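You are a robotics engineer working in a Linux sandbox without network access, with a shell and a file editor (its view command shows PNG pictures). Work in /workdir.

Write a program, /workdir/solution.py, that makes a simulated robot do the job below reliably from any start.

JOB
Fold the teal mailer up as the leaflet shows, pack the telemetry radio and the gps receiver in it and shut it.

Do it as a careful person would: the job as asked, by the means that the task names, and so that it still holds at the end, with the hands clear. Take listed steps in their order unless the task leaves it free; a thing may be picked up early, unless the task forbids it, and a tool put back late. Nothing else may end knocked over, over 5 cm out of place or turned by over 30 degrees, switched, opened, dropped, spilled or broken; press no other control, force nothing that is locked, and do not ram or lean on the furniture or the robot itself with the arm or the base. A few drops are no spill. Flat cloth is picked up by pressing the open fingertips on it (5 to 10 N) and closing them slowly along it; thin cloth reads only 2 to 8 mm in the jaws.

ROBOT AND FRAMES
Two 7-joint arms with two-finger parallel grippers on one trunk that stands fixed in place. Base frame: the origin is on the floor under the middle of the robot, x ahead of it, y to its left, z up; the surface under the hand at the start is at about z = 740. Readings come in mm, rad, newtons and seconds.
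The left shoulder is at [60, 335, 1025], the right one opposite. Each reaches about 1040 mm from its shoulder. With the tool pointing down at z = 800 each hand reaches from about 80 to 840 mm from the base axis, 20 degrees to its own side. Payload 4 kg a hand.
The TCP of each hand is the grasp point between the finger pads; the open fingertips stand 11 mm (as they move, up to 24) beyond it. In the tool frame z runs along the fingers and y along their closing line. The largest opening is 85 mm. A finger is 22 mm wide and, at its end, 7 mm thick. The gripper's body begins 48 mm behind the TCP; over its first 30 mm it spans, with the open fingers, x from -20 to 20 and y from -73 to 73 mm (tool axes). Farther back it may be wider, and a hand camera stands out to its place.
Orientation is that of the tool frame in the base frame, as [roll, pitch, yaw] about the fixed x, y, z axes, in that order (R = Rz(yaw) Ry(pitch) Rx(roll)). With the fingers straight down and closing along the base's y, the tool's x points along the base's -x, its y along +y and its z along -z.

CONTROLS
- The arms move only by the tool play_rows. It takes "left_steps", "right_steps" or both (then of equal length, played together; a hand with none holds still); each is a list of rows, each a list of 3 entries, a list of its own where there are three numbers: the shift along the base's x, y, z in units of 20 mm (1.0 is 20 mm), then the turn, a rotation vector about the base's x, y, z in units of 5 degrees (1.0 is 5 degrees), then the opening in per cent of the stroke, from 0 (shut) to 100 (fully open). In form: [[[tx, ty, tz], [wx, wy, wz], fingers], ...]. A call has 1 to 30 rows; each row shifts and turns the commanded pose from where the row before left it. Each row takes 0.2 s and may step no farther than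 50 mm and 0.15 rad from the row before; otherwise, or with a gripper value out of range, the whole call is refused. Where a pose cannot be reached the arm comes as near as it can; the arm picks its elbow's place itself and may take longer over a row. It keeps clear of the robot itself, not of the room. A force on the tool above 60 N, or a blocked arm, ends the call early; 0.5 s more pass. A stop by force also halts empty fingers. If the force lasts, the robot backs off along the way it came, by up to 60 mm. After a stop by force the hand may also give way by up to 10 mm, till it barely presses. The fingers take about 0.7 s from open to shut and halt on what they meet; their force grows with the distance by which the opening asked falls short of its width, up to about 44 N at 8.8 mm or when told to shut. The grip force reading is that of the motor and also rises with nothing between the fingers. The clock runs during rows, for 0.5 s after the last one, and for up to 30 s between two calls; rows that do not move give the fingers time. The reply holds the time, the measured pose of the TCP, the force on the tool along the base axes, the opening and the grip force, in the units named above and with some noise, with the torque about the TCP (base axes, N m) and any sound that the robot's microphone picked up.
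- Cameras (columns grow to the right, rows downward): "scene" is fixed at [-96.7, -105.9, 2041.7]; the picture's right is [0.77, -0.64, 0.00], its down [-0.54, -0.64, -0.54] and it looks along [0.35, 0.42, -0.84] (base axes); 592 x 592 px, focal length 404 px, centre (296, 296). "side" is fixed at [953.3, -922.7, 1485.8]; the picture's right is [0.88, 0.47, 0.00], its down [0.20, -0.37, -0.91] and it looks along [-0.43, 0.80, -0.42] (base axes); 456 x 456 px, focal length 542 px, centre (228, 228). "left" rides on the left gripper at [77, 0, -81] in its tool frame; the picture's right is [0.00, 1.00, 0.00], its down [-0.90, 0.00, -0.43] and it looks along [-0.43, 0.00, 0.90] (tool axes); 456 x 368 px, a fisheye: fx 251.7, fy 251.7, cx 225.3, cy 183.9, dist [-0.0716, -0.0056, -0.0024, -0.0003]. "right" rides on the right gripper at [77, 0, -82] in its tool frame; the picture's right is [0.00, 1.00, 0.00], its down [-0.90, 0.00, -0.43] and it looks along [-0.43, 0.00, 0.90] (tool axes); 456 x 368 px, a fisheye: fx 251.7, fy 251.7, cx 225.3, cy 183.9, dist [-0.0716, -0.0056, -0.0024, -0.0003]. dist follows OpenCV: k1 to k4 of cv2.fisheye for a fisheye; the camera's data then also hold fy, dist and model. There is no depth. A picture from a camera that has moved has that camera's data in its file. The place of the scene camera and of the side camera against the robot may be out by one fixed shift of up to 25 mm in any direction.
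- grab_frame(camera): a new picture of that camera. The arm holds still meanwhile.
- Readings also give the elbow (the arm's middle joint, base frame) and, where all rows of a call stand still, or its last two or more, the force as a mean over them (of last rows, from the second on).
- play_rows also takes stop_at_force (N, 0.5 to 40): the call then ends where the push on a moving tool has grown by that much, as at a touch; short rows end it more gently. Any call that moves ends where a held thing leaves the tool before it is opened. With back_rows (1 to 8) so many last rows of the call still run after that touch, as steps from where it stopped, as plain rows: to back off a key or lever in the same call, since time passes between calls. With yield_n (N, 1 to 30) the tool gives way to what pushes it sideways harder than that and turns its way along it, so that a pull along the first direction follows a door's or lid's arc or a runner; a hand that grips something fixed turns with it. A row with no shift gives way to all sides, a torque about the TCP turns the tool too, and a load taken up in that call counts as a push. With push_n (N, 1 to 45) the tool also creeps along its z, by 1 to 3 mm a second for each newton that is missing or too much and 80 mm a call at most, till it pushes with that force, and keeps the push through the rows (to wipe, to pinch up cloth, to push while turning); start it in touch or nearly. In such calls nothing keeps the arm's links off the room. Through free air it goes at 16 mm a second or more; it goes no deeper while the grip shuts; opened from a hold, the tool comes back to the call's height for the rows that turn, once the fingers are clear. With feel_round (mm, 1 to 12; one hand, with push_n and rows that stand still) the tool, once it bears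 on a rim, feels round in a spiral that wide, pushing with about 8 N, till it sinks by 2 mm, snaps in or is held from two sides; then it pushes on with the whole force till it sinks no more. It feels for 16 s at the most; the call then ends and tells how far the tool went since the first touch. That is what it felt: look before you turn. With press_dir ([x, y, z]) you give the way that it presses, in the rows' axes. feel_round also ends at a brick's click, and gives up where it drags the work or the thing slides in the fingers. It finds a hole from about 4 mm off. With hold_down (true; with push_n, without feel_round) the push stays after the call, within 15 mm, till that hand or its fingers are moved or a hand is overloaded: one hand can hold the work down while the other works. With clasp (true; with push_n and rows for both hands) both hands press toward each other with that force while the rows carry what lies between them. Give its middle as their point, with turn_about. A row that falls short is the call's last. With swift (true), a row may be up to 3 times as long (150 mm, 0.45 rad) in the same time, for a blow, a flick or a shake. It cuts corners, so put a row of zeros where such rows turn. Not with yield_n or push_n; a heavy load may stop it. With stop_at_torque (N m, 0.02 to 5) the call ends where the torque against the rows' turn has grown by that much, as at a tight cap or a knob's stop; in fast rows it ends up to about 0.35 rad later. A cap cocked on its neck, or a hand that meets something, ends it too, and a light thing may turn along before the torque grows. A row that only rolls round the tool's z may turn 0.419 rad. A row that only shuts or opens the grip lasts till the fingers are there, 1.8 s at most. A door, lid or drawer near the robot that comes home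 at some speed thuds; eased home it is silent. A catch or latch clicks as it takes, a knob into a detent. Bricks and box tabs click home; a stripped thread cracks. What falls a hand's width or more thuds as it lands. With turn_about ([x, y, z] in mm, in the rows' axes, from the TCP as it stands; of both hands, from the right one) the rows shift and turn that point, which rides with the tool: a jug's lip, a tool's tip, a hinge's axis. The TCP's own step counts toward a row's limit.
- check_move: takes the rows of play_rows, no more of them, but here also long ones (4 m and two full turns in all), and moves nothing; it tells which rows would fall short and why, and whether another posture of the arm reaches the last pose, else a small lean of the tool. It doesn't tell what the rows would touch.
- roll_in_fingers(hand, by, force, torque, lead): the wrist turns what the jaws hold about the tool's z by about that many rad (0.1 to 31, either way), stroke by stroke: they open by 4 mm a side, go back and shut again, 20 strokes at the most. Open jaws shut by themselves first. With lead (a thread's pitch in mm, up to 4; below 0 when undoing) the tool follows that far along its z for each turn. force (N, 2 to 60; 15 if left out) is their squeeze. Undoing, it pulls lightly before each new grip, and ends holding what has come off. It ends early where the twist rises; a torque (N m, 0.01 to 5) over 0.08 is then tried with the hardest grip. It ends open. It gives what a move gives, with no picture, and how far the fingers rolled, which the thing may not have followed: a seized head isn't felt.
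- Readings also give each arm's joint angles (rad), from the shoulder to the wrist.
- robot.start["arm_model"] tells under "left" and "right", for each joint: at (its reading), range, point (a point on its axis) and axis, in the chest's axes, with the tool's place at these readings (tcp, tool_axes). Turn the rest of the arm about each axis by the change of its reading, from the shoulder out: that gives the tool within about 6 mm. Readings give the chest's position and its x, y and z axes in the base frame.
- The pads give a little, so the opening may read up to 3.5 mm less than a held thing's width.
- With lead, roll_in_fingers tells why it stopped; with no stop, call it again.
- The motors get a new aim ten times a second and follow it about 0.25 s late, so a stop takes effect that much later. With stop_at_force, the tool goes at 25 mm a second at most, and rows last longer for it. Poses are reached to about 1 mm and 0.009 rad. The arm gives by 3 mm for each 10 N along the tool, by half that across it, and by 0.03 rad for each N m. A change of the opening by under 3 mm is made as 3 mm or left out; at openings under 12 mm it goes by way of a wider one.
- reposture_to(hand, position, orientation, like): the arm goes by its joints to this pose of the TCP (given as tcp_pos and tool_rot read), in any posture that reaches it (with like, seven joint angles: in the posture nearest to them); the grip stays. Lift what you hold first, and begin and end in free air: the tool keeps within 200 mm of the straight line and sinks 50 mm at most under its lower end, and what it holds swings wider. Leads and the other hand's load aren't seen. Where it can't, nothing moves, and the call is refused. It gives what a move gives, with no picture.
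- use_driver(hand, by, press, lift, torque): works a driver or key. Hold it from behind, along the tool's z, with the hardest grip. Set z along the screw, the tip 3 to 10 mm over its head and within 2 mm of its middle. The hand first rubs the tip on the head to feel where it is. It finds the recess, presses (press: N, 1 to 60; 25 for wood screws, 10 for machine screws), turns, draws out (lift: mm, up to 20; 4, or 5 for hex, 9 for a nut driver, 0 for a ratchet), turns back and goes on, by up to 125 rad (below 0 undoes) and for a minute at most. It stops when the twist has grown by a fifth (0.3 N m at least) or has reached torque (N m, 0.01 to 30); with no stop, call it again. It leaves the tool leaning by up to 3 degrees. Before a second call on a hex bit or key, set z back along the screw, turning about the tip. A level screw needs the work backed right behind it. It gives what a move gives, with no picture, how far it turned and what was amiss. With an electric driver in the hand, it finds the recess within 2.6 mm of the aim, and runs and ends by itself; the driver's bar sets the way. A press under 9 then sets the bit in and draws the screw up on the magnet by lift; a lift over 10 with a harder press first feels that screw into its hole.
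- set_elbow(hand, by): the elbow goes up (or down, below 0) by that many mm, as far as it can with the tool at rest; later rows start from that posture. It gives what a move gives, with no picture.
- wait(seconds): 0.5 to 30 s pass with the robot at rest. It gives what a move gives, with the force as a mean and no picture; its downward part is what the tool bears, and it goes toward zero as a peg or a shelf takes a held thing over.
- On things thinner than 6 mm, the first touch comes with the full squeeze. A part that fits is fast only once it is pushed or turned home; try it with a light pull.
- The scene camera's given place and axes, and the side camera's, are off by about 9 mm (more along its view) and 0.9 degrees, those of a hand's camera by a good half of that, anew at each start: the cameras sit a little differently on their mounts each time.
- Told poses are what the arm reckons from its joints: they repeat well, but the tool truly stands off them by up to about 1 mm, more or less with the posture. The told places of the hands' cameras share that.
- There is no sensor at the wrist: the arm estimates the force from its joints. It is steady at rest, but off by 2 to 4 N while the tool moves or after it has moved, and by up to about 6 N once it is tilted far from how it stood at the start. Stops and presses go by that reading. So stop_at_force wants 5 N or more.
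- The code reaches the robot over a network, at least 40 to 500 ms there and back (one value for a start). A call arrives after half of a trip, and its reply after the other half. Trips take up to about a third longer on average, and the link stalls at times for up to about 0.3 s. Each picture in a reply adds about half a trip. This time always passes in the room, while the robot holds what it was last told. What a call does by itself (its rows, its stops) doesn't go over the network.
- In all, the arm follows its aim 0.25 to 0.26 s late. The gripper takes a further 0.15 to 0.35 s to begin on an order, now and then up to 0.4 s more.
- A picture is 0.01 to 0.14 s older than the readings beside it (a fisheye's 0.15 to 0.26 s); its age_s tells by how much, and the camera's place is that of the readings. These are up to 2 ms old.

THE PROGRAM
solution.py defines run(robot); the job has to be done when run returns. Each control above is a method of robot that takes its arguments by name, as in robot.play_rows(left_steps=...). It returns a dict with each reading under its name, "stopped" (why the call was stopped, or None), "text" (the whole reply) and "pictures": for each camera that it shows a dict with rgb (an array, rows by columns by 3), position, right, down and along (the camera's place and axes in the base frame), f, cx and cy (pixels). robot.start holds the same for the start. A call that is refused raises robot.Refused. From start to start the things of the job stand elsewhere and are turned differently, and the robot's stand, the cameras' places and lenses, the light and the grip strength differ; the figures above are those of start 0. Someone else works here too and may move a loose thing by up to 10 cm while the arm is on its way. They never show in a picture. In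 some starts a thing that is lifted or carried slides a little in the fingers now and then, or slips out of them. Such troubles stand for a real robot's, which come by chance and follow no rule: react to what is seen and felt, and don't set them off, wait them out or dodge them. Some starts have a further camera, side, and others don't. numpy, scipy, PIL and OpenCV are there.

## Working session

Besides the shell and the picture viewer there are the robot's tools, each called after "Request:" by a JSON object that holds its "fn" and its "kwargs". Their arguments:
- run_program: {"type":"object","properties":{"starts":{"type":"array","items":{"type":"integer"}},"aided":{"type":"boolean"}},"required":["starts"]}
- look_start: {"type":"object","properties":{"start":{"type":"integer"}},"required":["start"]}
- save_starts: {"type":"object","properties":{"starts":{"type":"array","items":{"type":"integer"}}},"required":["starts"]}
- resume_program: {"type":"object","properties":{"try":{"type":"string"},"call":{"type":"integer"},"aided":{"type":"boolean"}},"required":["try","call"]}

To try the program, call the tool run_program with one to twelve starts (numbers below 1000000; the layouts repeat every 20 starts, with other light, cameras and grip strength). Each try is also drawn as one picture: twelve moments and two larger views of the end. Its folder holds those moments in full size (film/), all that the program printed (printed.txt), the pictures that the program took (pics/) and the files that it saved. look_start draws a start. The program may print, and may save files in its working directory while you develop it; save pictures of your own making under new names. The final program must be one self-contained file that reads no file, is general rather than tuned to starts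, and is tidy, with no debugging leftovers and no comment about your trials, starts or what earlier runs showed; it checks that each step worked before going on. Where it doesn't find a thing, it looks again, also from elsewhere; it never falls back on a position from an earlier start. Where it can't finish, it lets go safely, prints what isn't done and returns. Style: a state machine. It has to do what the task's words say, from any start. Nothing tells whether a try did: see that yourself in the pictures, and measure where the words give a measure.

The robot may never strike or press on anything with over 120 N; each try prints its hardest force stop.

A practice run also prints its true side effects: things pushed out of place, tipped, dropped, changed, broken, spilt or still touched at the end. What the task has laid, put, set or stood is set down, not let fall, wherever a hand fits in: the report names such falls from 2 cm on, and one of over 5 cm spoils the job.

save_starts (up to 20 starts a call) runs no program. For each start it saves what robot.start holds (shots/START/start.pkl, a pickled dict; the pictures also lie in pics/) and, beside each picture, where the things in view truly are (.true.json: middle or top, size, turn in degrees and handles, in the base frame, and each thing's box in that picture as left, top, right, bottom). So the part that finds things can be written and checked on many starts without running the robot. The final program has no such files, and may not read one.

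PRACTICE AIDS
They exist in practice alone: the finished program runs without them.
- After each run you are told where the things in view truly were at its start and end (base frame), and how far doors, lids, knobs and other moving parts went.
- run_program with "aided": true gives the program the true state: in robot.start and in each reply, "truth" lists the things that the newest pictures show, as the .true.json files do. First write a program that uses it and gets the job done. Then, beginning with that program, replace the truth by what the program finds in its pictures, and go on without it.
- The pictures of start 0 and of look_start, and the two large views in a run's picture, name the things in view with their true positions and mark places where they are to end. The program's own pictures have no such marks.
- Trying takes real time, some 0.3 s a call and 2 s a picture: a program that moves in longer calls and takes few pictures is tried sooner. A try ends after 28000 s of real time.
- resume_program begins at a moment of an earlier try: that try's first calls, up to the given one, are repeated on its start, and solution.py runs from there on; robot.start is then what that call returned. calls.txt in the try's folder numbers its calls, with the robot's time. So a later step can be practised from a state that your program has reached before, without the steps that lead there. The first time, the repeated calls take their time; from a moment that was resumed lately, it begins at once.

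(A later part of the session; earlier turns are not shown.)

```bash
cd /workdir; ls; wc -l src/*.py; cat src/f_job.py
```

```text
build.py
camlib.py
dev
dryf
dv
lf
ll
pics
runs
shots
solution.py
src
start0
summ.py
summ2
v
  231 src/a_base.py
   97 src/b_model.py
  197 src/c_sight.py
  233 src/d_bench.py
  295 src/e_strokes.py
  577 src/f_job.py
 1630 total
from e_strokes import *
# ---------------------------------------------------------------- taking hold of the items

HOME = Way((300, 460, 300), stance(camera=-125), STROKE)
HOME_JOINTS = (-0.65, 0.4, -1.05, 1.55, 0.35, 1.4, 2.1)
OVERVIEWS = Way((430, 400, 310), stance(camera=-125), STROKE), Way((170, 370, 310), stance(), STROKE)
INSPECTIONS = (eye(vec(40, 580, 0), stance(15, -90), 350), eye(vec(0, 490, 0), stance(25, -45, -135), 290),
               eye(vec(0, 510, 0), stance(22, 0, 180), 330))
PACKING_LEAN = {RADIO: 12.0, GPS: 19.0}
GRIP_AHEAD = {RADIO: 9.0, GPS: 0.0}


def grip_on(item, camera, lean, rest=0.0):
    """The hand shut on an item, with its camera at a heading and its wrist leant that way."""
    x, y = placed((GRIP_AHEAD[item.kind], 0), item.pose)
    return standing(x, y, stance(lean, camera, camera), item.kind.width, rest + 3.5)


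def opened(way, gap):
    """The same pose of the wrist with another opening."""
    return Way(way.tcp + way.axes[:, 2] * tip_reach(gap), way.axes, gap)


def inward(way, side):
    """How far the camera is turned inward from the way to the shoulder, near which the wrist's roll ends."""
    to_shoulder = heading(SHOULDER * (side, 1, 1) - way.tip)
    return (side * (to_shoulder - heading(way.axes[:, 0])) + 90) % 360 - 90


def hand_balls(way):
    """Centres and radii of balls that roughly fill a hand."""
    balls = [(0, 0, -110, 44), (0, 0, -180, 50), (81, 0, -90, 28)]
    for sign in (1, -1):
        balls += [(0, sign * (way.gap / 2 + 2), 10, 10), (0, sign * (way.gap / 2 + 15), -28, 18), (0, sign * 48, -68, 21)]
    balls = np.array(balls)
    return way.tcp + balls[:, :3] @ way.axes.T, balls[:, 3]


# ---------------------------------------------------------------- the job

TRIES = {'slide': 24, 'check': 12, 'survey': 8}


class Job:
    """A state machine. After each action the hands look, and what they see decides the next state."""

    def __init__(self, robot):
        self.arms = Arms(robot)
        self.mounts = {side: np.zeros(6) for side in HAND}
        self.shape, self.bench, self.views = Shape(vec(0, 500, 0), {}), None, []
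        self.lid_side = self.lid_pose = self.wall_pose = None
        self.items, self.packed, self.seated = {}, set(), set()
        self.legs, self.packing_side, self.carrier, self.lid_home = [], None, None, False
        self.state, self.tries, self.worked = ('survey',), Counter(), {}

    # ------------------------------------------------------------ moving

    def go(self, paths):
        self.arms.play({side: self.round_lid(side, path[0]) + path + path[-1:] for side, path in paths.items()}, free=True)

    def round_lid(self, side, goal):
        """A waypoint for a hand that turns its camera between inward and forward, clear of the raised lid."""
        ends = [way.placed(inverse(self.shape.pose)).on(side) for way in (self.arms.aim[side], goal)]
        inward_ends = sum(abs(heading(way.axes[:, 0])) > 150 for way in ends)
        if self.flat() or inward_ends != 1 or min(way.tip[0] for way in ends) > 185:
            return []
        return [CORNER.by(gap=ends[1].gap).on(side).placed(self.shape.pose)]

    def perform(self, side, moves, afresh=True):
        for number, (ways, step, pause) in enumerate(moves):
            path = [way.on(side).placed(self.shape.pose) for way in ways]
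            if afresh and number == 0:
                self.arms.play({side: self.round_lid(side, path[0]) + path}, step, free=True)
            else:
                self.arms.play({side: path}, step)
            if pause:
                self.arms.wait(pause)

    def press(self, ways, newtons):
        """Bear down from poses that just touch, and go on bearing down."""
        self.arms.play({side: [way.by(z=22)] for side, way in ways.items()}, free=True)
        if not self.arms.play({side: [way.by(z=4)] for side, way in ways.items()}, touch=14):
            raise Trouble('something lies under the fingertips')
        idle = {side: self.arms.force(side)[2] for side in ways}
        depth = dict.fromkeys(ways, 0.45 * newtons)
        for _ in range(3):
            self.arms.play({side: [way.by(z=-depth[side])] * 3 for side, way in ways.items()}, step=4)
            missing = {side: newtons - self.arms.force(side)[2] + idle[side] for side in ways}
            if max(map(abs, missing.values())) < 4:
                break
            depth = {side: min(depth[side] + 0.5 * missing[side], 0.8 * newtons + 2) for side in ways}

    def hold(self, side, way, newtons, come=()):
        self.perform(side, [move(*come, way.by(z=60))])
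        self.press({side: way.on(side).placed(self.shape.pose)}, newtons)

    def withdraw(self, *sides, away=(0, 0, 70)):
        """Let go, and draw away."""
        paths = {}
        for side in sides:
            aim, now = self.arms.aim[side], self.arms.measured(side)
            eased = aim.by(z=max(now.tip[2] - aim.tip[2], 0) + 3)
            if now.gap > aim.gap + 4:
                eased = opened(eased, min(now.gap + 16, STROKE))
            paths[side] = [eased] * 3 + [eased.by(z=6), eased.by(side * away[0], away[1], 6 + away[2])]
        self.arms.play(paths, step=25, free=True)

    def post(self, side):
        angle = np.clip(self.shape.pose[2], -12, 12) * (abs(self.shape.pose[2]) < 45)
        return POST.on(side).placed((*placed((0, 15), self.shape.pose), angle))

    def rest(self, *sides):
        self.go({side: [self.post(side)] for side in sides})

    # ------------------------------------------------------------ looking

    def view(self, side):
        return View(self.arms.picture(side), side, self.mounts[side])

    def survey(self):
        """Look over the bench with both hands; the blank's known outline calibrates their cameras."""
        for side in HAND:
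            here = self.arms.aim[side]
            try:
                self.go({side: [Way(HOME.on(side).tip, here.axes, STROKE)]})
            except Trouble:
                self.arms.settle(side)
        for side in HAND:
            self.arms.reposture(side, HOME.on(side), HOME_JOINTS)
        views, ahead = [], 45 * ((self.tries['survey',] - 1) % 3)
        for way in OVERVIEWS + (HOME,):
            self.go({side: [way.by(y=ahead).on(side)] for side in HAND})
            views += [self.view(side) for side in HAND]
        if self.flat():
            for side in HAND:
                for way in INSPECTIONS:
                    self.go({side: [way.on(side)]})
                    views.append(self.view(side))
                self.go({side: [HOME.on(side)]})
            fit = search(views[2:], Shape(vec(0, 500, 0), self.shape.angles), 340, 180)
            fit = refine(views, fit.shape, calibrate=True, reaches=(12, 9, 5, 3, 2, 2))
            if fit.edges < 600 or fit.share < 0.8:
                raise Trouble('the flat mailer is not seen clearly')
            self.shape, self.bench = fit.shape, Bench(views, fit.shape)
            self.find_items(views)
            self.bench.mark_clutter(self.items.values())
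            self.lid_side, self.lid_pose = lid_station(self.bench)
            self.wall_pose, self.legs = wall_station(self.bench), []
        else:
            self.shape = search(views, self.shape, 200, 60).shape
            self.find_items(views)

    def find_items(self, views):
        for kind in {RADIO, GPS} - self.packed:
            item = spot(views, kind, (0, 550), 600, self.bench)
            if item:
                self.items[kind] = item

    def look(self, hopeful=True):
        """Measure the mailer's pose, and the creases that have just been worked."""
        views = []
        for side in HAND:
            if {('wing', side), ('back ear', side)} & set(self.worked):
                self.rest(-side)
                self.perform(side, [move(FRONT, FRONT)])
                views.append(self.view(side))
        self.rest(*HAND)
        self.views = [self.view(side) for side in HAND]
        loose = [] if self.flat() else ['lid'] if self.seated else ['back', 'lid']
        self.shape = measure(self.views + views, self.shape.bent(self.worked) if hopeful else self.shape, {*self.worked, *loose})
        self.worked = {}

    def check(self):
        self.look(hopeful=False)

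    def flat(self):
        return bool(self.shape.angle('back') < 10)

    # ------------------------------------------------------------ sliding the mailer

    def off(self, pose):
        """How far the mailer is from a pose, in units of what is tolerated."""
        miss = self.shape.pose - pose
        return max(abs(miss[0]) / 16, abs(miss[1]) / 10, abs(wrap(miss[2])) / 3.5)

    def slide(self):
        """One stroke toward the next pose on the way, with both hands bearing on the card."""
        start, end = self.shape.pose, self.legs[0]
        if self.flat() and abs(wrap(end[2] - start[2])) > 50:
            poses = poses_between(start, end)
            end = poses[int(len(poses) * 50 / abs(wrap(end[2] - start[2]))) - 1]
        pivot = vec(0, 10 if self.flat() else -32 if self.seated else -15)
        shift, angle = placed(pivot, end) - placed(pivot, start), wrap(end[2] - start[2])
        across = -angle / 2 if self.flat() else start[2]
        shares = 1.12 * np.linspace(0, 1, int(max(np.linalg.norm(shift) / 12, abs(angle) / 6)) + 4)
        paths = {}
        for side in HAND:
            if side in self.seated:
                way = wall_corner(22, 87).by(y=-pivot[1])
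                paths[side] = [way.on(side).placed((*(placed(pivot, start) + k * shift), across + k * angle)) for k in shares]
            else:
                spots = [placed((side * (105 if self.flat() else 125), 0),
                                (*(placed(pivot, start) + k * shift), across + k * angle)) for k in shares]
                paths[side] = [standing(x, y, stance(camera=-90 - 20 * side)) for x, y in spots]
        self.go({side: [path[0].by(side * 40, -20, 90)] for side, path in paths.items()})
        self.press({side: path[0] for side, path in paths.items()}, 14)
        self.arms.play({side: [way.by(z=self.arms.aim[side].tip[2] - path[0].tip[2]) for way in path]
                        for side, path in paths.items()})
        self.withdraw(*HAND)
        self.shape = Shape(vec(*end), self.shape.angles)
        self.look()

    # ------------------------------------------------------------ folding

    def dwell(self, seconds):
        return min(seconds * self.tries[self.state], 20)

    def hold_floor(self, side, newtons, y):
        axes = stance(28)
        self.hold(side, standing(55, y, axes), newtons, come=[Way((130, -10, 140), axes)])

    def bend_tuck(self):
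        side, self.worked = self.lid_side, {'tuck': 19}
        self.hold(-side, standing(0, 135, stance(25, -90), STROKE), 32)
        self.perform(side, lift_tuck())
        self.withdraw(-side)
        self.look()

    def raise_lid(self):
        side, axes = self.lid_side, stance(45, 0, 180)
        self.worked = {'back': 84, 'lid': 3, 'tuck': 19}
        self.hold(-side, standing(141, -23, axes, 43), 25, come=[Way((200, -25, 90), axes, 43)])
        self.perform(side, fold_back(self.dwell(6)))
        self.withdraw(-side)
        self.look()

    def bend_front(self):
        self.worked = {'front': 13}
        self.hold_floor(RIGHT, 38, 8)
        self.perform(LEFT, lift_front())
        self.withdraw(RIGHT)
        self.look()

    def raise_front(self):
        self.worked = {'front': 82}
        self.hold_floor(RIGHT, 34, 16)
        self.perform(LEFT, fold_front(self.dwell(6)))
        self.withdraw(RIGHT)
        self.look()

    def bend_inner(self, side):
        axes, self.worked = stance(46), {('inner', side): 19}
        if self.shape.angle(('back ear', side)) > 30:
            self.steady(-side)
        else:
            self.hold(-side, standing(-100, 0, axes), 32, come=[Way((60, -10, 150), axes), Way((-60, -5, 100), axes)])
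        self.perform(side, lift_side())
        self.withdraw(-side)
        self.look()

    def steady(self, side):
        """Keep the mailer in place with this hand while the other works on the other side."""
        if side in self.seated:
            self.perform(side, pinch_wall())
        else:
            self.hold_floor(side, 25, -8)

    def fold_ears(self, side):
        self.worked = {('back ear', side): 92, ('front ear', side): 96}
        if not self.seated:
            self.worked.update({end: self.shape.angle(end) - 12 for end in ('back', 'front')})
        self.steady(-side)
        for end in ('back', 'front'):
            self.perform(side, fold_ear(self.shape.angles, end, self.dwell(4)))
        self.withdraw(-side)
        self.look()

    def right_walls(self, side):
        self.worked = {'back': 83, 'front': 83, 'lid': 3}
        self.steady(-side)
        top = 92 + 4 * self.tries[self.state]
        if self.shape.angle('back') < 81:
            self.perform(side, right_back(self.shape.angles, top))
        if self.shape.angle('front') < 82:
            self.perform(side, right_front(self.shape.angles, top))
        self.withdraw(-side)
        self.look()

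    def roll_wall(self, side):
        self.worked = {(name, side): 90 for name in ('outer', 'top', 'inner')}
        self.steady(-side)
        self.arms.heard = ''
        self.perform(side, roll_side() + straddle_wall())
        for depth in (27, 31, 32, 32):
            self.perform(side, seat_wall(depth), afresh=False)
            if self.arms.heard.count('click') >= 2:
                self.seated.add(side)
                square = 'front', 'back', ('front ear', side), ('back ear', side), *self.worked
                self.shape, self.worked = self.shape.bent(dict.fromkeys(square, UPRIGHT)), {}
                break
        self.perform(side, leave_wall(), afresh=False)
        self.withdraw(-side)
        self.look()

    # ------------------------------------------------------------ carrying

    def awkwardness(self, way, side, kind):
        """Zero for a pose that the arm takes easily, with the open hand clear of everything else."""
        centres, radii = hand_balls(opened(way, kind.width + 24))
        points = np.concatenate([hull[1] for hull in self.shape.points(HULLS)])
        points = points[points[:, 2] > 6]
        gaps = [on_grid(self.bench.clear, centres) + 0.4 * centres[:, 2] - radii - 10]
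        if len(points):
            gaps.append(np.linalg.norm(centres[:, None] - points, axis=-1).min(axis=1) - radii - 5)
        gaps += [np.hypot(np.maximum(item.distance(centres[:, :2]), 0), np.maximum(centres[:, 2] - ITEM_HEIGHT, 0))
                 - radii for item in self.items.values() if item.kind != kind]
        return (max(0, -np.min(gaps)) + max(strain(way, side), strain(way.by(z=60), side))
                + max(0, abs(inward(way, side) - 97) - 92))

    def best_grip(self, item, side, leans):
        cameras = item.pose[2] + vec(0, 180) if item.kind == RADIO else np.arange(-180, 180, 15)

        def cost(choice):
            way = grip_on(item, *choice)
            return self.awkwardness(way, side, item.kind) + 0.01 * abs(inward(way, side) - 40) + 0.01 * abs(choice[1])

        return min(((camera, lean) for camera in cameras for lean in leans), key=cost)

    def side_of(self, item):
        return RIGHT if item.pose[0] > self.shape.pose[0] else LEFT

    def pick(self, kind, side, leans):
        """Hover until the item lies where it is thought to, then grip it. Returns the camera's heading and the lean."""
        for _ in range(5):
            item = self.items[kind]
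            camera, lean = self.best_grip(item, side, leans)
            grip = grip_on(item, camera, lean)
            ready = opened(grip, kind.width + 24)
            if self.arms.aim[side].tip[2] > 120:
                self.go({side: [opened(ready, STROKE).by(z=130)]})
            self.go({side: [opened(ready, STROKE).by(z=55)]})
            seen = spot([self.view(side)], kind, item.pose, 140, self.bench)
            if seen is None:
                del self.items[kind]
                raise Trouble(f'the {kind.name} is not where it was')
            self.items[kind] = seen
            if np.linalg.norm(seen.pose[:2] - item.pose[:2]) < 12 and abs(wrap(seen.pose[2] - item.pose[2])) < 15:
                break
        else:
            raise Trouble(f'the {kind.name} does not lie still')
        camera += wrap(seen.pose[2] - item.pose[2])
        grip = grip_on(seen, camera, lean)
        ready = opened(grip, kind.width + 24)
        self.arms.play({side: [ready.by(z=22)]})
        if not self.arms.play({side: [ready]}, touch=12):
            raise Trouble(f'a finger comes down on something at the {kind.name}')
        self.arms.play({side: [opened(grip, kind.width - 10)] * 3})
        if abs(self.arms.width(side) - kind.width + 1) > 5:
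            raise Trouble(f'the {kind.name} is not between the fingers')
        return camera, lean

    def carry(self, kind, side, path):
        """Take what is held through poses of its grip, set it down at the last and let go."""
        path, self.carrier = [opened(way, kind.width - 10) for way in path], side
        held = self.arms.play({side: path[:-1] + [path[-1].by(z=10)]}, step=25, carrying=True)
        if not held or self.arms.width(side) < kind.width - 6:
            self.carrier = None
            del self.items[kind]
            raise Trouble(f'the {kind.name} has slipped out of the fingers')
        self.arms.play({side: [path[-1].by(z=-0.5)]}, touch=9)
        self.carrier = None
        free = opened(self.arms.aim[side], kind.width + 7)
        self.arms.play({side: [free] * 3})
        self.arms.play({side: [free.by(z=20), free.by(*(20 * UP - 85 * free.axes[:, 2]))]}, step=25, free=True)

    def room(self):
        stations = [self.lid_pose] * self.flat() + [self.wall_pose]
        legs = self.legs + [self.wall_pose] if self.flat() else self.legs
        return elbow_room(self.shape, legs, stations)

    @staticmethod
    def room_round(item, room):
        return float(np.min(room[item.distance(GRID) < CELL], initial=99))

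    def park(self, kind):
        """Set an item down out of the way, where and how it can be taken for packing."""
        side = self.side_of(self.items[kind])
        camera, lean = self.pick(kind, side, (0, 12, 24, -12))
        item, room = self.items[kind], self.room()
        spare = np.minimum.reduce([room - 30, self.bench.inland - 38, self.bench.clear - 75]
                                  + [other.distance(GRID) - 90 for other in self.items.values() if other is not item])
        span = np.linalg.norm(GRID - SHOULDER[:2] * (side, 1), axis=-1)
        costs = (6 * np.maximum(20 - spare, 0) + 3 * np.maximum(np.abs(span - 500) - 150, 0)
                 + 0.3 * np.linalg.norm(GRID - item.pose[:2], axis=-1))[::3, ::3]
        options = []
        for index in np.argsort(costs, axis=None)[:40]:
            place = GRID[::3, ::3].reshape(-1, 2)[index]
            blocked = shortfall(self.bench.clear, np.linspace(item.pose[:2], place, 20)[3:], 55)
            for angle in (20, 50, 80):
                toward = heading(SHOULDER[:2] * (side, 1) - place) - side * angle
                moved = Item(kind, vec(*place, wrap(item.pose[2] + toward - camera)))
                faults = (blocked + max(0, 5 - self.room_round(moved, room)) + max(0, 8 - self.room_round(moved, self.bench.inland))
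                          + sum(self.awkwardness(grip_on(moved, toward, a), side, kind) for a in (lean, PACKING_LEAN[kind])))
                options.append((costs.flat[index] + 6 * faults + 0.05 * abs(wrap(toward - camera)), toward, moved))
        _, toward, moved = min(options, key=lambda option: option[0])
        start, end = grip_on(item, camera, lean), grip_on(moved, toward, lean)
        self.carry(kind, side, [start.by(z=19), end.by(z=19), end])
        self.items[kind] = moved._replace(pose=moved.pose * (1, 1, kind == RADIO))
        self.look()

    def pack(self, kind):
        side = self.side_of(self.items[kind])
        camera, lean = self.pick(kind, side, (PACKING_LEAN[kind],))
        item = self.items[kind]
        if kind == RADIO:
            self.packing_side = side
            berth = standing(25.5, 3 + 3 * cosd(camera - item.pose[2]), stance(lean, -124, -124), kind.width, CARD + 3.5)
            berth = berth.on(side)
        else:
            berth = standing(26, 15, stance(lean, -125, -125), kind.width, CARD + 3.5).on(-self.packing_side)
        beside = Way((side * 230, -10, berth.tip[2] + 16), berth.axes, kind.width)
        path = [beside, beside.by(-side * 70, 0, 0), beside.by(-side * 70, 0, 54), berth.by(z=70), berth]
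        self.carry(kind, side, [grip_on(item, camera, lean).by(z=19)] + [way.placed(self.shape.pose) for way in path])
        self.look()
        views = [view for view in self.views if view.side * berth.tip[0] < 0]
        seen = spot(views, kind, self.shape.pose, 90, self.bench, CARD + 3)
        if seen is None:
            del self.items[kind]
            raise Trouble(f'the {kind.name} is not seen in the mailer')
        self.items[kind] = seen
        self.packed.add(kind)

    # ------------------------------------------------------------ shutting

    def hold_inside(self, side):
        way = standing(33, -31, stance(5)) if side != self.packing_side else standing(-37, -31, stance(18))
        self.hold(side, way, 30, come=[way.by(60, 0, 140), way.by(z=100)])

    def hold_corner(self, side, lean):
        self.hold(side, wall_corner(lean), 26, come=[Way((150, -20, 140), stance(15, -70))])

    def fold_first_wing(self):
        side = self.packing_side
        self.worked = {('wing', side): 102}
        self.hold_inside(-side)
        self.perform(side, fold_wing(self.dwell(4)) + leave_wing())
        self.withdraw(-side)
        self.look()

    def fold_wing_and_tuck(self):
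        """The hand that folds the second wing keeps its pinch, so that the lid stands while the tuck flap is bent."""
        side = -self.packing_side
        self.worked = {('wing', side): 102, 'tuck': 57}
        if self.shape.angle(('wing', side)) > 85:
            self.hold_corner(-side, 22)
        else:
            self.hold_inside(-side)
        self.perform(side, fold_wing(self.dwell(2)))
        self.arms.play({side: [self.arms.aim[side].by(z=-4)]})
        self.withdraw(-side)
        self.perform(-side, fold_tuck(self.dwell(2)))
        self.hold_corner(-side, 22)
        self.perform(side, leave_wing(), afresh=False)
        self.withdraw(-side)
        self.look()

    def shut_lid(self):
        side, self.worked = RIGHT if self.shape.pose[0] > 0 else LEFT, {'lid': 88, 'tuck': 90}
        self.hold_corner(-side, 42)
        self.perform(side, lower_lid(self.shape.angle('lid'), self.shape.angle('tuck')))
        self.withdraw(-side, away=(30, 0, 0))
        self.perform(-side, [move(Way((175, -15, 110), stance(20, -50)))])
        self.rest(-side)
        self.perform(side, sink_lid(), afresh=False)
        self.look()

    def reopen_lid(self):
        side, self.worked = RIGHT if self.shape.pose[0] > 0 else LEFT, {'lid': 5, 'tuck': 45}
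        corner = standing(83, -32, stance(40), height=WALL_TOP)
        self.perform(-side, [move(corner.by(100, 0, 70), corner.by(20, 0, 22))])
        self.press({-side: corner.on(-side).placed(self.shape.pose)}, 26)
        self.perform(side, lift_lid(self.shape.angle('lid'), self.shape.angle('tuck')))
        self.withdraw(-side, away=(60, 0, 50))
        self.look()

    def press_lid(self):
        """Push the lid a little past level; it is home where it gives way to that."""
        side, self.worked = RIGHT if self.shape.pose[0] > 0 else LEFT, {'lid': 90}
        level = standing(0, -36, stance(camera=-110), height=WALL_TOP)
        self.perform(side, [move(level.by(80, -20, 110), level.by(z=45))])
        self.arms.play({side: [level.by(z=-4.5).on(side).placed(self.shape.pose)]}, touch=22)
        self.arms.wait(2)
        self.lid_home = self.arms.measured(side).tip[2] < level.tip[2] + 1
        self.withdraw(side)
        self.look()

    # ------------------------------------------------------------ the states

    def edge_height(self, side):
        return underside(self.shape.angles, ('inner', side), side * 211, 0)[0][2]

    def next_step(self):
        """The first step of the leaflet that is not seen to be done."""
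        angle = self.shape.angle
        steps = [(('bend_tuck',), angle('tuck') > 11 or not self.flat()), (('raise_lid',), angle('back') > 60),
                 (('bend_front',), angle('front') > 8), (('raise_front',), angle('front') > 60)]
        steps += [(('bend_inner', side), side in self.seated or self.edge_height(side) > 11) for side in (RIGHT, LEFT)]
        for side in (LEFT, RIGHT):
            steps += [(('fold_ears', side), min(angle((end + ' ear', side)) for end in ('front', 'back')) > 60),
                      (('right_walls', side), self.seated or min(angle('front'), angle('back')) > 79),
                      (('roll_wall', side), side in self.seated)]
        steps += [(('pack', kind), kind in self.packed) for kind in (RADIO, GPS)]
        if len(self.packed) == 2 and angle('lid') < 25:
            steps += [(('fold_first_wing',), angle(('wing', self.packing_side)) > 85),
                      (('fold_wing_and_tuck',), angle(('wing', -self.packing_side)) > 85 and angle('tuck') > 33),
                      (('shut_lid',), False)]
        steps += [(('reopen_lid',), angle('lid') + angle('tuck') > 150), (('press_lid',), self.lid_home and angle('lid') > 85)]
        return next((step for step, done in steps if not done), None)

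    def decide(self):
        if self.bench is None or len(self.items) < 2:
            return 'survey',
        step = self.next_step()
        if step is None:
            return None
        station = self.lid_pose if self.flat() else self.wall_pose
        while self.legs and self.off(self.legs[0]) < (1 if len(self.legs) == 1 else 2):
            self.legs.pop(0)
        if step[0] in ('reopen_lid', 'press_lid'):
            return step
        if not self.legs and self.off(station) > (1.2 if self.flat() else 3 if self.seated else 2):
            self.legs = route(self.bench, self.shape, station)
        room = self.room()
        for kind, item in self.items.items():
            if kind not in self.packed and self.tries['park', kind] < 3:
                side = self.side_of(item)
                grip = grip_on(item, *self.best_grip(item, side, (PACKING_LEAN[kind],)))
                if self.room_round(item, room) < 0 or step == ('pack', kind) and self.awkwardness(grip, side, kind) > 0:
                    return 'park', kind
        return ('slide',) if self.legs else step

    def recover(self):
        """Set down what is held, let go and raise both hands."""
        for side in HAND:
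            try:
                aim = self.arms.aim[side]
                if side == self.carrier:
                    self.carrier = None
                    self.arms.play({side: [aim.by(z=8 - aim.tip[2])]}, touch=9)
                if aim.tip[2] < 200:
                    self.withdraw(side, away=-60 * aim.axes[:, 2] * (side, 1, 1))
                    self.go({side: [self.arms.aim[side].by(z=max(0, 220 - self.arms.aim[side].tip[2]))]})
            except Trouble:
                self.arms.settle(side)

    def run(self):
        while self.state:
            self.tries[self.state] += 1
            if self.tries[self.state] > TRIES.get(self.state[0], 5):
                print(f'Not done: "{describe(self.state)}" keeps failing, so the mailer is left unfinished.')
                return
            try:
                getattr(self, self.state[0])(*self.state[1:])
                self.state = self.decide()
            except Trouble as trouble:
                print(f'{describe(self.state)}: {trouble}')
                self.recover()
                self.state = ('survey',) if self.bench is None or self.state[0] in ('survey', 'check') else ('check',)
        print('The mailer is folded, packed and shut.')


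def describe(state):
    return ' '.join([state[0].replace('_', ' ')] + [HAND.get(part) or part.name for part in state[1:]])


def run(robot):
    Job(robot).run()
```

```bash
cd /workdir; cat src/c_sight.py
```

```text
from b_model import *
# ---------------------------------------------------------------- pictures

class View:
    """A picture from a hand's camera. The mount is that camera's shared, self-calibrated correction."""

    def __init__(self, picture, side, mount):
        self.side, self.mount = side, mount
        axes = np.column_stack([picture['right'], picture['down'], picture['along']])
        self.axes = Rotation.from_matrix(BENCH_AXES.T @ axes).as_matrix()
        self.place = (np.asarray(picture['position']) - BENCH_ORIGIN) @ BENCH_AXES
        self.focal = vec(picture['f'], picture.get('fy', picture['f']))
        self.centre = vec(picture['cx'], picture['cy'])
        self.lens = np.append(picture['dist'][::-1], 1.0)
        self.rgb = picture['rgb'].astype(np.float32)
        red, green, blue = cv2.split(cv2.GaussianBlur(self.rgb, (0, 0), 0.8))
        high, low = np.maximum.reduce([red, green, blue]), np.minimum.reduce([red, green, blue])
        self.teal = (np.minimum(green, blue) - red > 0.24 * (high + 20)) & (blue < 1.35 * green)
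        self.orange = (red - blue > 0.3 * (high + 20)) & (np.abs(green - blue - 0.44 * (red - blue)) < 0.28 * (red - blue))
        self.neutral = np.clip((0.22 - (green - red) / (green + 8)) / 0.1, 0, 1) * ~self.orange
        pale = (high - low < 0.26 * high) & (low > 90)
        self.level = float(np.percentile(low[pale], 85)) if pale.sum() > 2000 else 200.0
        self.bare = pale & (low > 0.58 * self.level)
        self.evidence = self.teal.astype(np.float32) - self.bare

    def project(self, points, mount=None):
        mount = self.mount if mount is None else mount
        local = ((points - self.place) @ self.axes - mount[:3]) @ Rotation.from_rotvec(mount[3:], degrees=True).as_matrix()
        radius = np.hypot(local[..., 0], local[..., 1]) + 1e-9
        angle = np.minimum(np.arctan2(radius, local[..., 2]), 1.45)
        return self.centre + self.focal * local[..., :2] * (angle * np.polyval(self.lens, angle ** 2) / radius)[..., None]

    def sees(self, pixels):
        size = vec(self.rgb.shape[1], self.rgb.shape[0])
        inside = ((pixels > 3) & (pixels < size - 4)).all(axis=-1)
        return inside & (np.linalg.norm((pixels - self.centre) / self.focal, axis=-1) < 0.86)

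    def read(self, image, pixels):
        values = ndimage.map_coordinates(np.asarray(image, np.float32), [pixels[..., 1], pixels[..., 0]], order=1)
        return values * self.sees(pixels)

    def silhouette(self, shape, scale=1):
        mask = np.zeros((self.rgb.shape[0] * scale, self.rgb.shape[1] * scale), np.uint8)
        for hull in shape.points(HULLS):
            under, over = np.round(((self.project(hull) + 0.5) * scale - 0.5) * 16).astype(np.int32)
            for face in (under, over):
                cv2.fillPoly(mask, [face], 1, shift=4)
            for quad in np.stack([under, over, np.roll(over, 1, 0), np.roll(under, 1, 0)], axis=1):
                cv2.fillConvexPoly(mask, quad, 1, shift=4)
        return mask

    def cover(self, shape, names, mask=None):
        """The pixels that some panels cover, roughly but fast, added to those of a mask."""
        mask = np.zeros(self.teal.shape, np.uint8) if mask is None else mask.copy()
        for plate in shape.points(PLATES, names):
            corners = [np.round(self.project(plate) * 16).astype(np.int32)]
            cv2.fillPoly(mask, corners, 1, shift=4)
        return mask

    def agreement(self, mask):
        """Teal pixels less bare ones under a mask."""
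        return float(cv2.sumElems(self.evidence * mask)[0])

    def match_outline(self, shape, reach):
        """Pair the points of the shape's silhouette with the nearest edges between card and table."""
        pairs = self.project(np.concatenate(shape.points(RIMS)))
        pixels, along = pairs[:, 0], pairs[:, 1] - pairs[:, 0]
        normals = along[:, ::-1] * (1, -1) / (np.linalg.norm(along, axis=1, keepdims=True) + 1e-9)
        mask = self.silhouette(shape, 3)

        def covered(offset):
            spot = np.round((pixels + normals * offset + 0.5) * 3 - 0.5).astype(int)
            return mask[np.clip(spot[:, 1], 0, mask.shape[0] - 1), np.clip(spot[:, 0], 0, mask.shape[1] - 1)] > 0

        normals[covered(1.5)] *= -1
        outer = ~covered(0.6) & ~covered(2) & ~covered(4) & covered(-1.5) & covered(-3.5)
        index = np.flatnonzero(outer & self.sees(pixels) & (np.linalg.norm(along, axis=1) > 0.2))
        pixels, normals = pixels[index], normals[index]
        offsets = np.arange(-reach - 2.5, reach + 2.6, 0.5)
        profile = self.read(self.rgb[..., 0], pixels[:, None] + normals[:, None] * offsets[:, None])
        slope = np.maximum(np.gradient(profile, axis=1), 0)
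        peak = 5 + np.argmax((slope * np.exp(-0.5 * (offsets / reach) ** 2))[:, 5:-5], axis=1)
        window = peak[:, None] + np.arange(-4, 5)
        weights = np.take_along_axis(slope, window, axis=1)
        found = pixels + normals * ((weights * offsets[window]).sum(axis=1) / (weights.sum(axis=1) + 1e-6))[:, None]
        good = ((weights.sum(axis=1) > 0.2 * self.level) & (self.read(self.bare, found + 3 * normals) > 0.5)
                & (np.maximum(*(self.read(self.teal, found - k * normals) for k in (2.5, 5))) > 0.5))
        return index[good], normals[good], found[good]


Fit = namedtuple('Fit', 'shape edges share')


def refine(views, shape, creases=(), calibrate=False, reaches=(9, 5, 3, 2)):
    """Fit the pose, some creases and, on demand, the cameras' mounts to the outlines in the views."""
    mounts = {view.side: view.mount for view in views} if calibrate else {}
    first = np.concatenate([shape.pose, [shape.angle(name) for name in creases], [0.0], *mounts.values()])
    prior = first * (np.arange(len(first)) < 3 + len(creases))
    spread = np.concatenate([(30, 30, 15), [6.0] * len(creases), [0.3], (3, 3, 3, 0.4, 0.4, 0.4) * len(mounts)])

    def shape_of(x):
        return Shape(x[:3], {**shape.angles, **dict(zip(creases, x[3:]))})

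    def mounts_of(x):
        return dict(zip(mounts, x[4 + len(creases):].reshape(-1, 6)))

    def misses(x):
        points = np.concatenate(shape_of(x).points(RIMS))[:, 0]
        return np.concatenate([((view.project(points[index], mounts_of(x).get(view.side)) - found) * normals).sum(axis=1)
                               for view, (index, normals, found) in zip(views, matches)]) + x[3 + len(creases)]

    x = first.copy()
    for reach in reaches:
        matches = [view.match_outline(shape_of(x), reach) for view in views]
        miss = misses(x)
        slopes = np.column_stack([(misses(x + step) - miss) / 0.01 for step in 0.01 * np.eye(len(x))])
        change = np.zeros(len(x))
        for width in (reach, reach / 2, reach / 4, reach / 4):
            weighted = slopes.T / (1 + ((miss + slopes @ change) / width) ** 2) ** 2
            change = -np.linalg.solve(weighted @ slopes + np.diag(spread ** -2.0),
                                      weighted @ miss + (x - prior) / spread ** 2)
        x += change
        for side, mount in mounts_of(x).items():
            mounts[side][:] = mount
    shape = shape_of(x)
    matches = [view.match_outline(shape, 8) for view in views]
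    close = np.abs(misses(x)) < 1.5
    return Fit(shape, int(close.sum()), float(close.sum() / max(len(close), 1)))


def merit(views, fit):
    """How well a fit covers the teal, keeps off the bare table and lies on the edges between them."""
    return sum(view.agreement(view.cover(fit.shape, PANELS)) for view in views) + 3 * fit.edges


def search(views, shape, reach, swing):
    """Find the shape within some reach and swing of its pose, by how much of it falls on teal."""
    points = np.concatenate(Shape((0, 0, 0), shape.angles).points(FACES))
    images = [cv2.GaussianBlur(view.evidence, (0, 0), 2) for view in views]

    def best(pose, reach, swing, step, twist):
        grid = np.arange(-reach, reach + 0.1, step)
        shifts = np.stack(np.meshgrid(pose[0] + grid, pose[1] + grid, 0), axis=-1).reshape(-1, 1, 3)
        for angle in pose[2] + np.arange(-swing, swing + 0.1, twist):
            cloud = placed(points, (0, 0, angle)) + shifts
            scores = sum(view.read(image, view.project(cloud)).sum(axis=1) for view, image in zip(views, images))
            yield scores.max(), (*shifts[scores.argmax(), 0, :2], wrap(angle))

    starts = []
    for _, pose in sorted(best(shape.pose, reach, swing, 20, 10), reverse=True):
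        if len(starts) < 4 and all(abs(wrap(pose[2] - other[2])) > 25 for other in starts):
            starts.append(pose)
    fits = [refine(views, Shape(vec(*max(best(pose, 20, 9, 5, 3))[1]), shape.angles)) for pose in starts]
    return max(fits, key=lambda fit: merit(views, fit))


def scan(views, shape, names):
    """The angles of some creases that agree best with the views; where they cannot tell, the expected ones."""
    moving = [name for name in PANELS if set(lineage(name)) & set(names)]
    fixed = [view.cover(shape, [name for name in PANELS if name not in moving]) for view in views]
    expected = vec(*map(shape.angle, names))

    def score(angles):
        bent = shape.bent(dict(zip(names, angles)))
        return (sum(view.agreement(view.cover(bent, moving, mask)) for view, mask in zip(views, fixed))
                - 2 * np.abs(angles - expected).sum())

    def round_about(centre, offsets):
        return [centre + step for step in itertools.product(offsets, repeat=len(names))]

    rough = sorted(round_about(0 * expected, np.arange(0, 113, 7.0)), key=score)[-3:] + [expected]
    best = max((angles for centre in rough for angles in round_about(centre, (-4, -2, 0, 2, 4))), key=score)
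    return shape.bent(dict(zip(names, best)))


def measure(views, shape, doubtful):
    """The mailer's shape, from about where it should be and with some creases in doubt."""
    chain = [name for name in ('back', 'lid') if name in doubtful]
    groups = [chain] * bool(chain) + [[name] for name in PANELS if name in doubtful and name not in chain]

    def fitted(seen, reaches):
        return refine(views, seen, [name for name in doubtful if name in chain or seen.angle(name) > 2], reaches=reaches)

    def scanned(fit):
        seen = Shape(fit.shape.pose, shape.angles)
        for names in groups:
            seen = scan(views, seen, names)
        return fitted(seen, (6, 4, 3, 2))

    for reach in (0, 140):
        fits = [search(views, shape, reach, 40) if reach else fitted(shape, (14, 9, 5, 3, 2))]
        for _ in range(2):
            fits.append(scanned(fits[-1]))
        fit = max(fits, key=lambda fit: merit(views, fit))
        if fit.edges > 60 and fit.share > 0.75:
            return fit.shape
    raise Trouble('the mailer is not seen where and as it should be')
```

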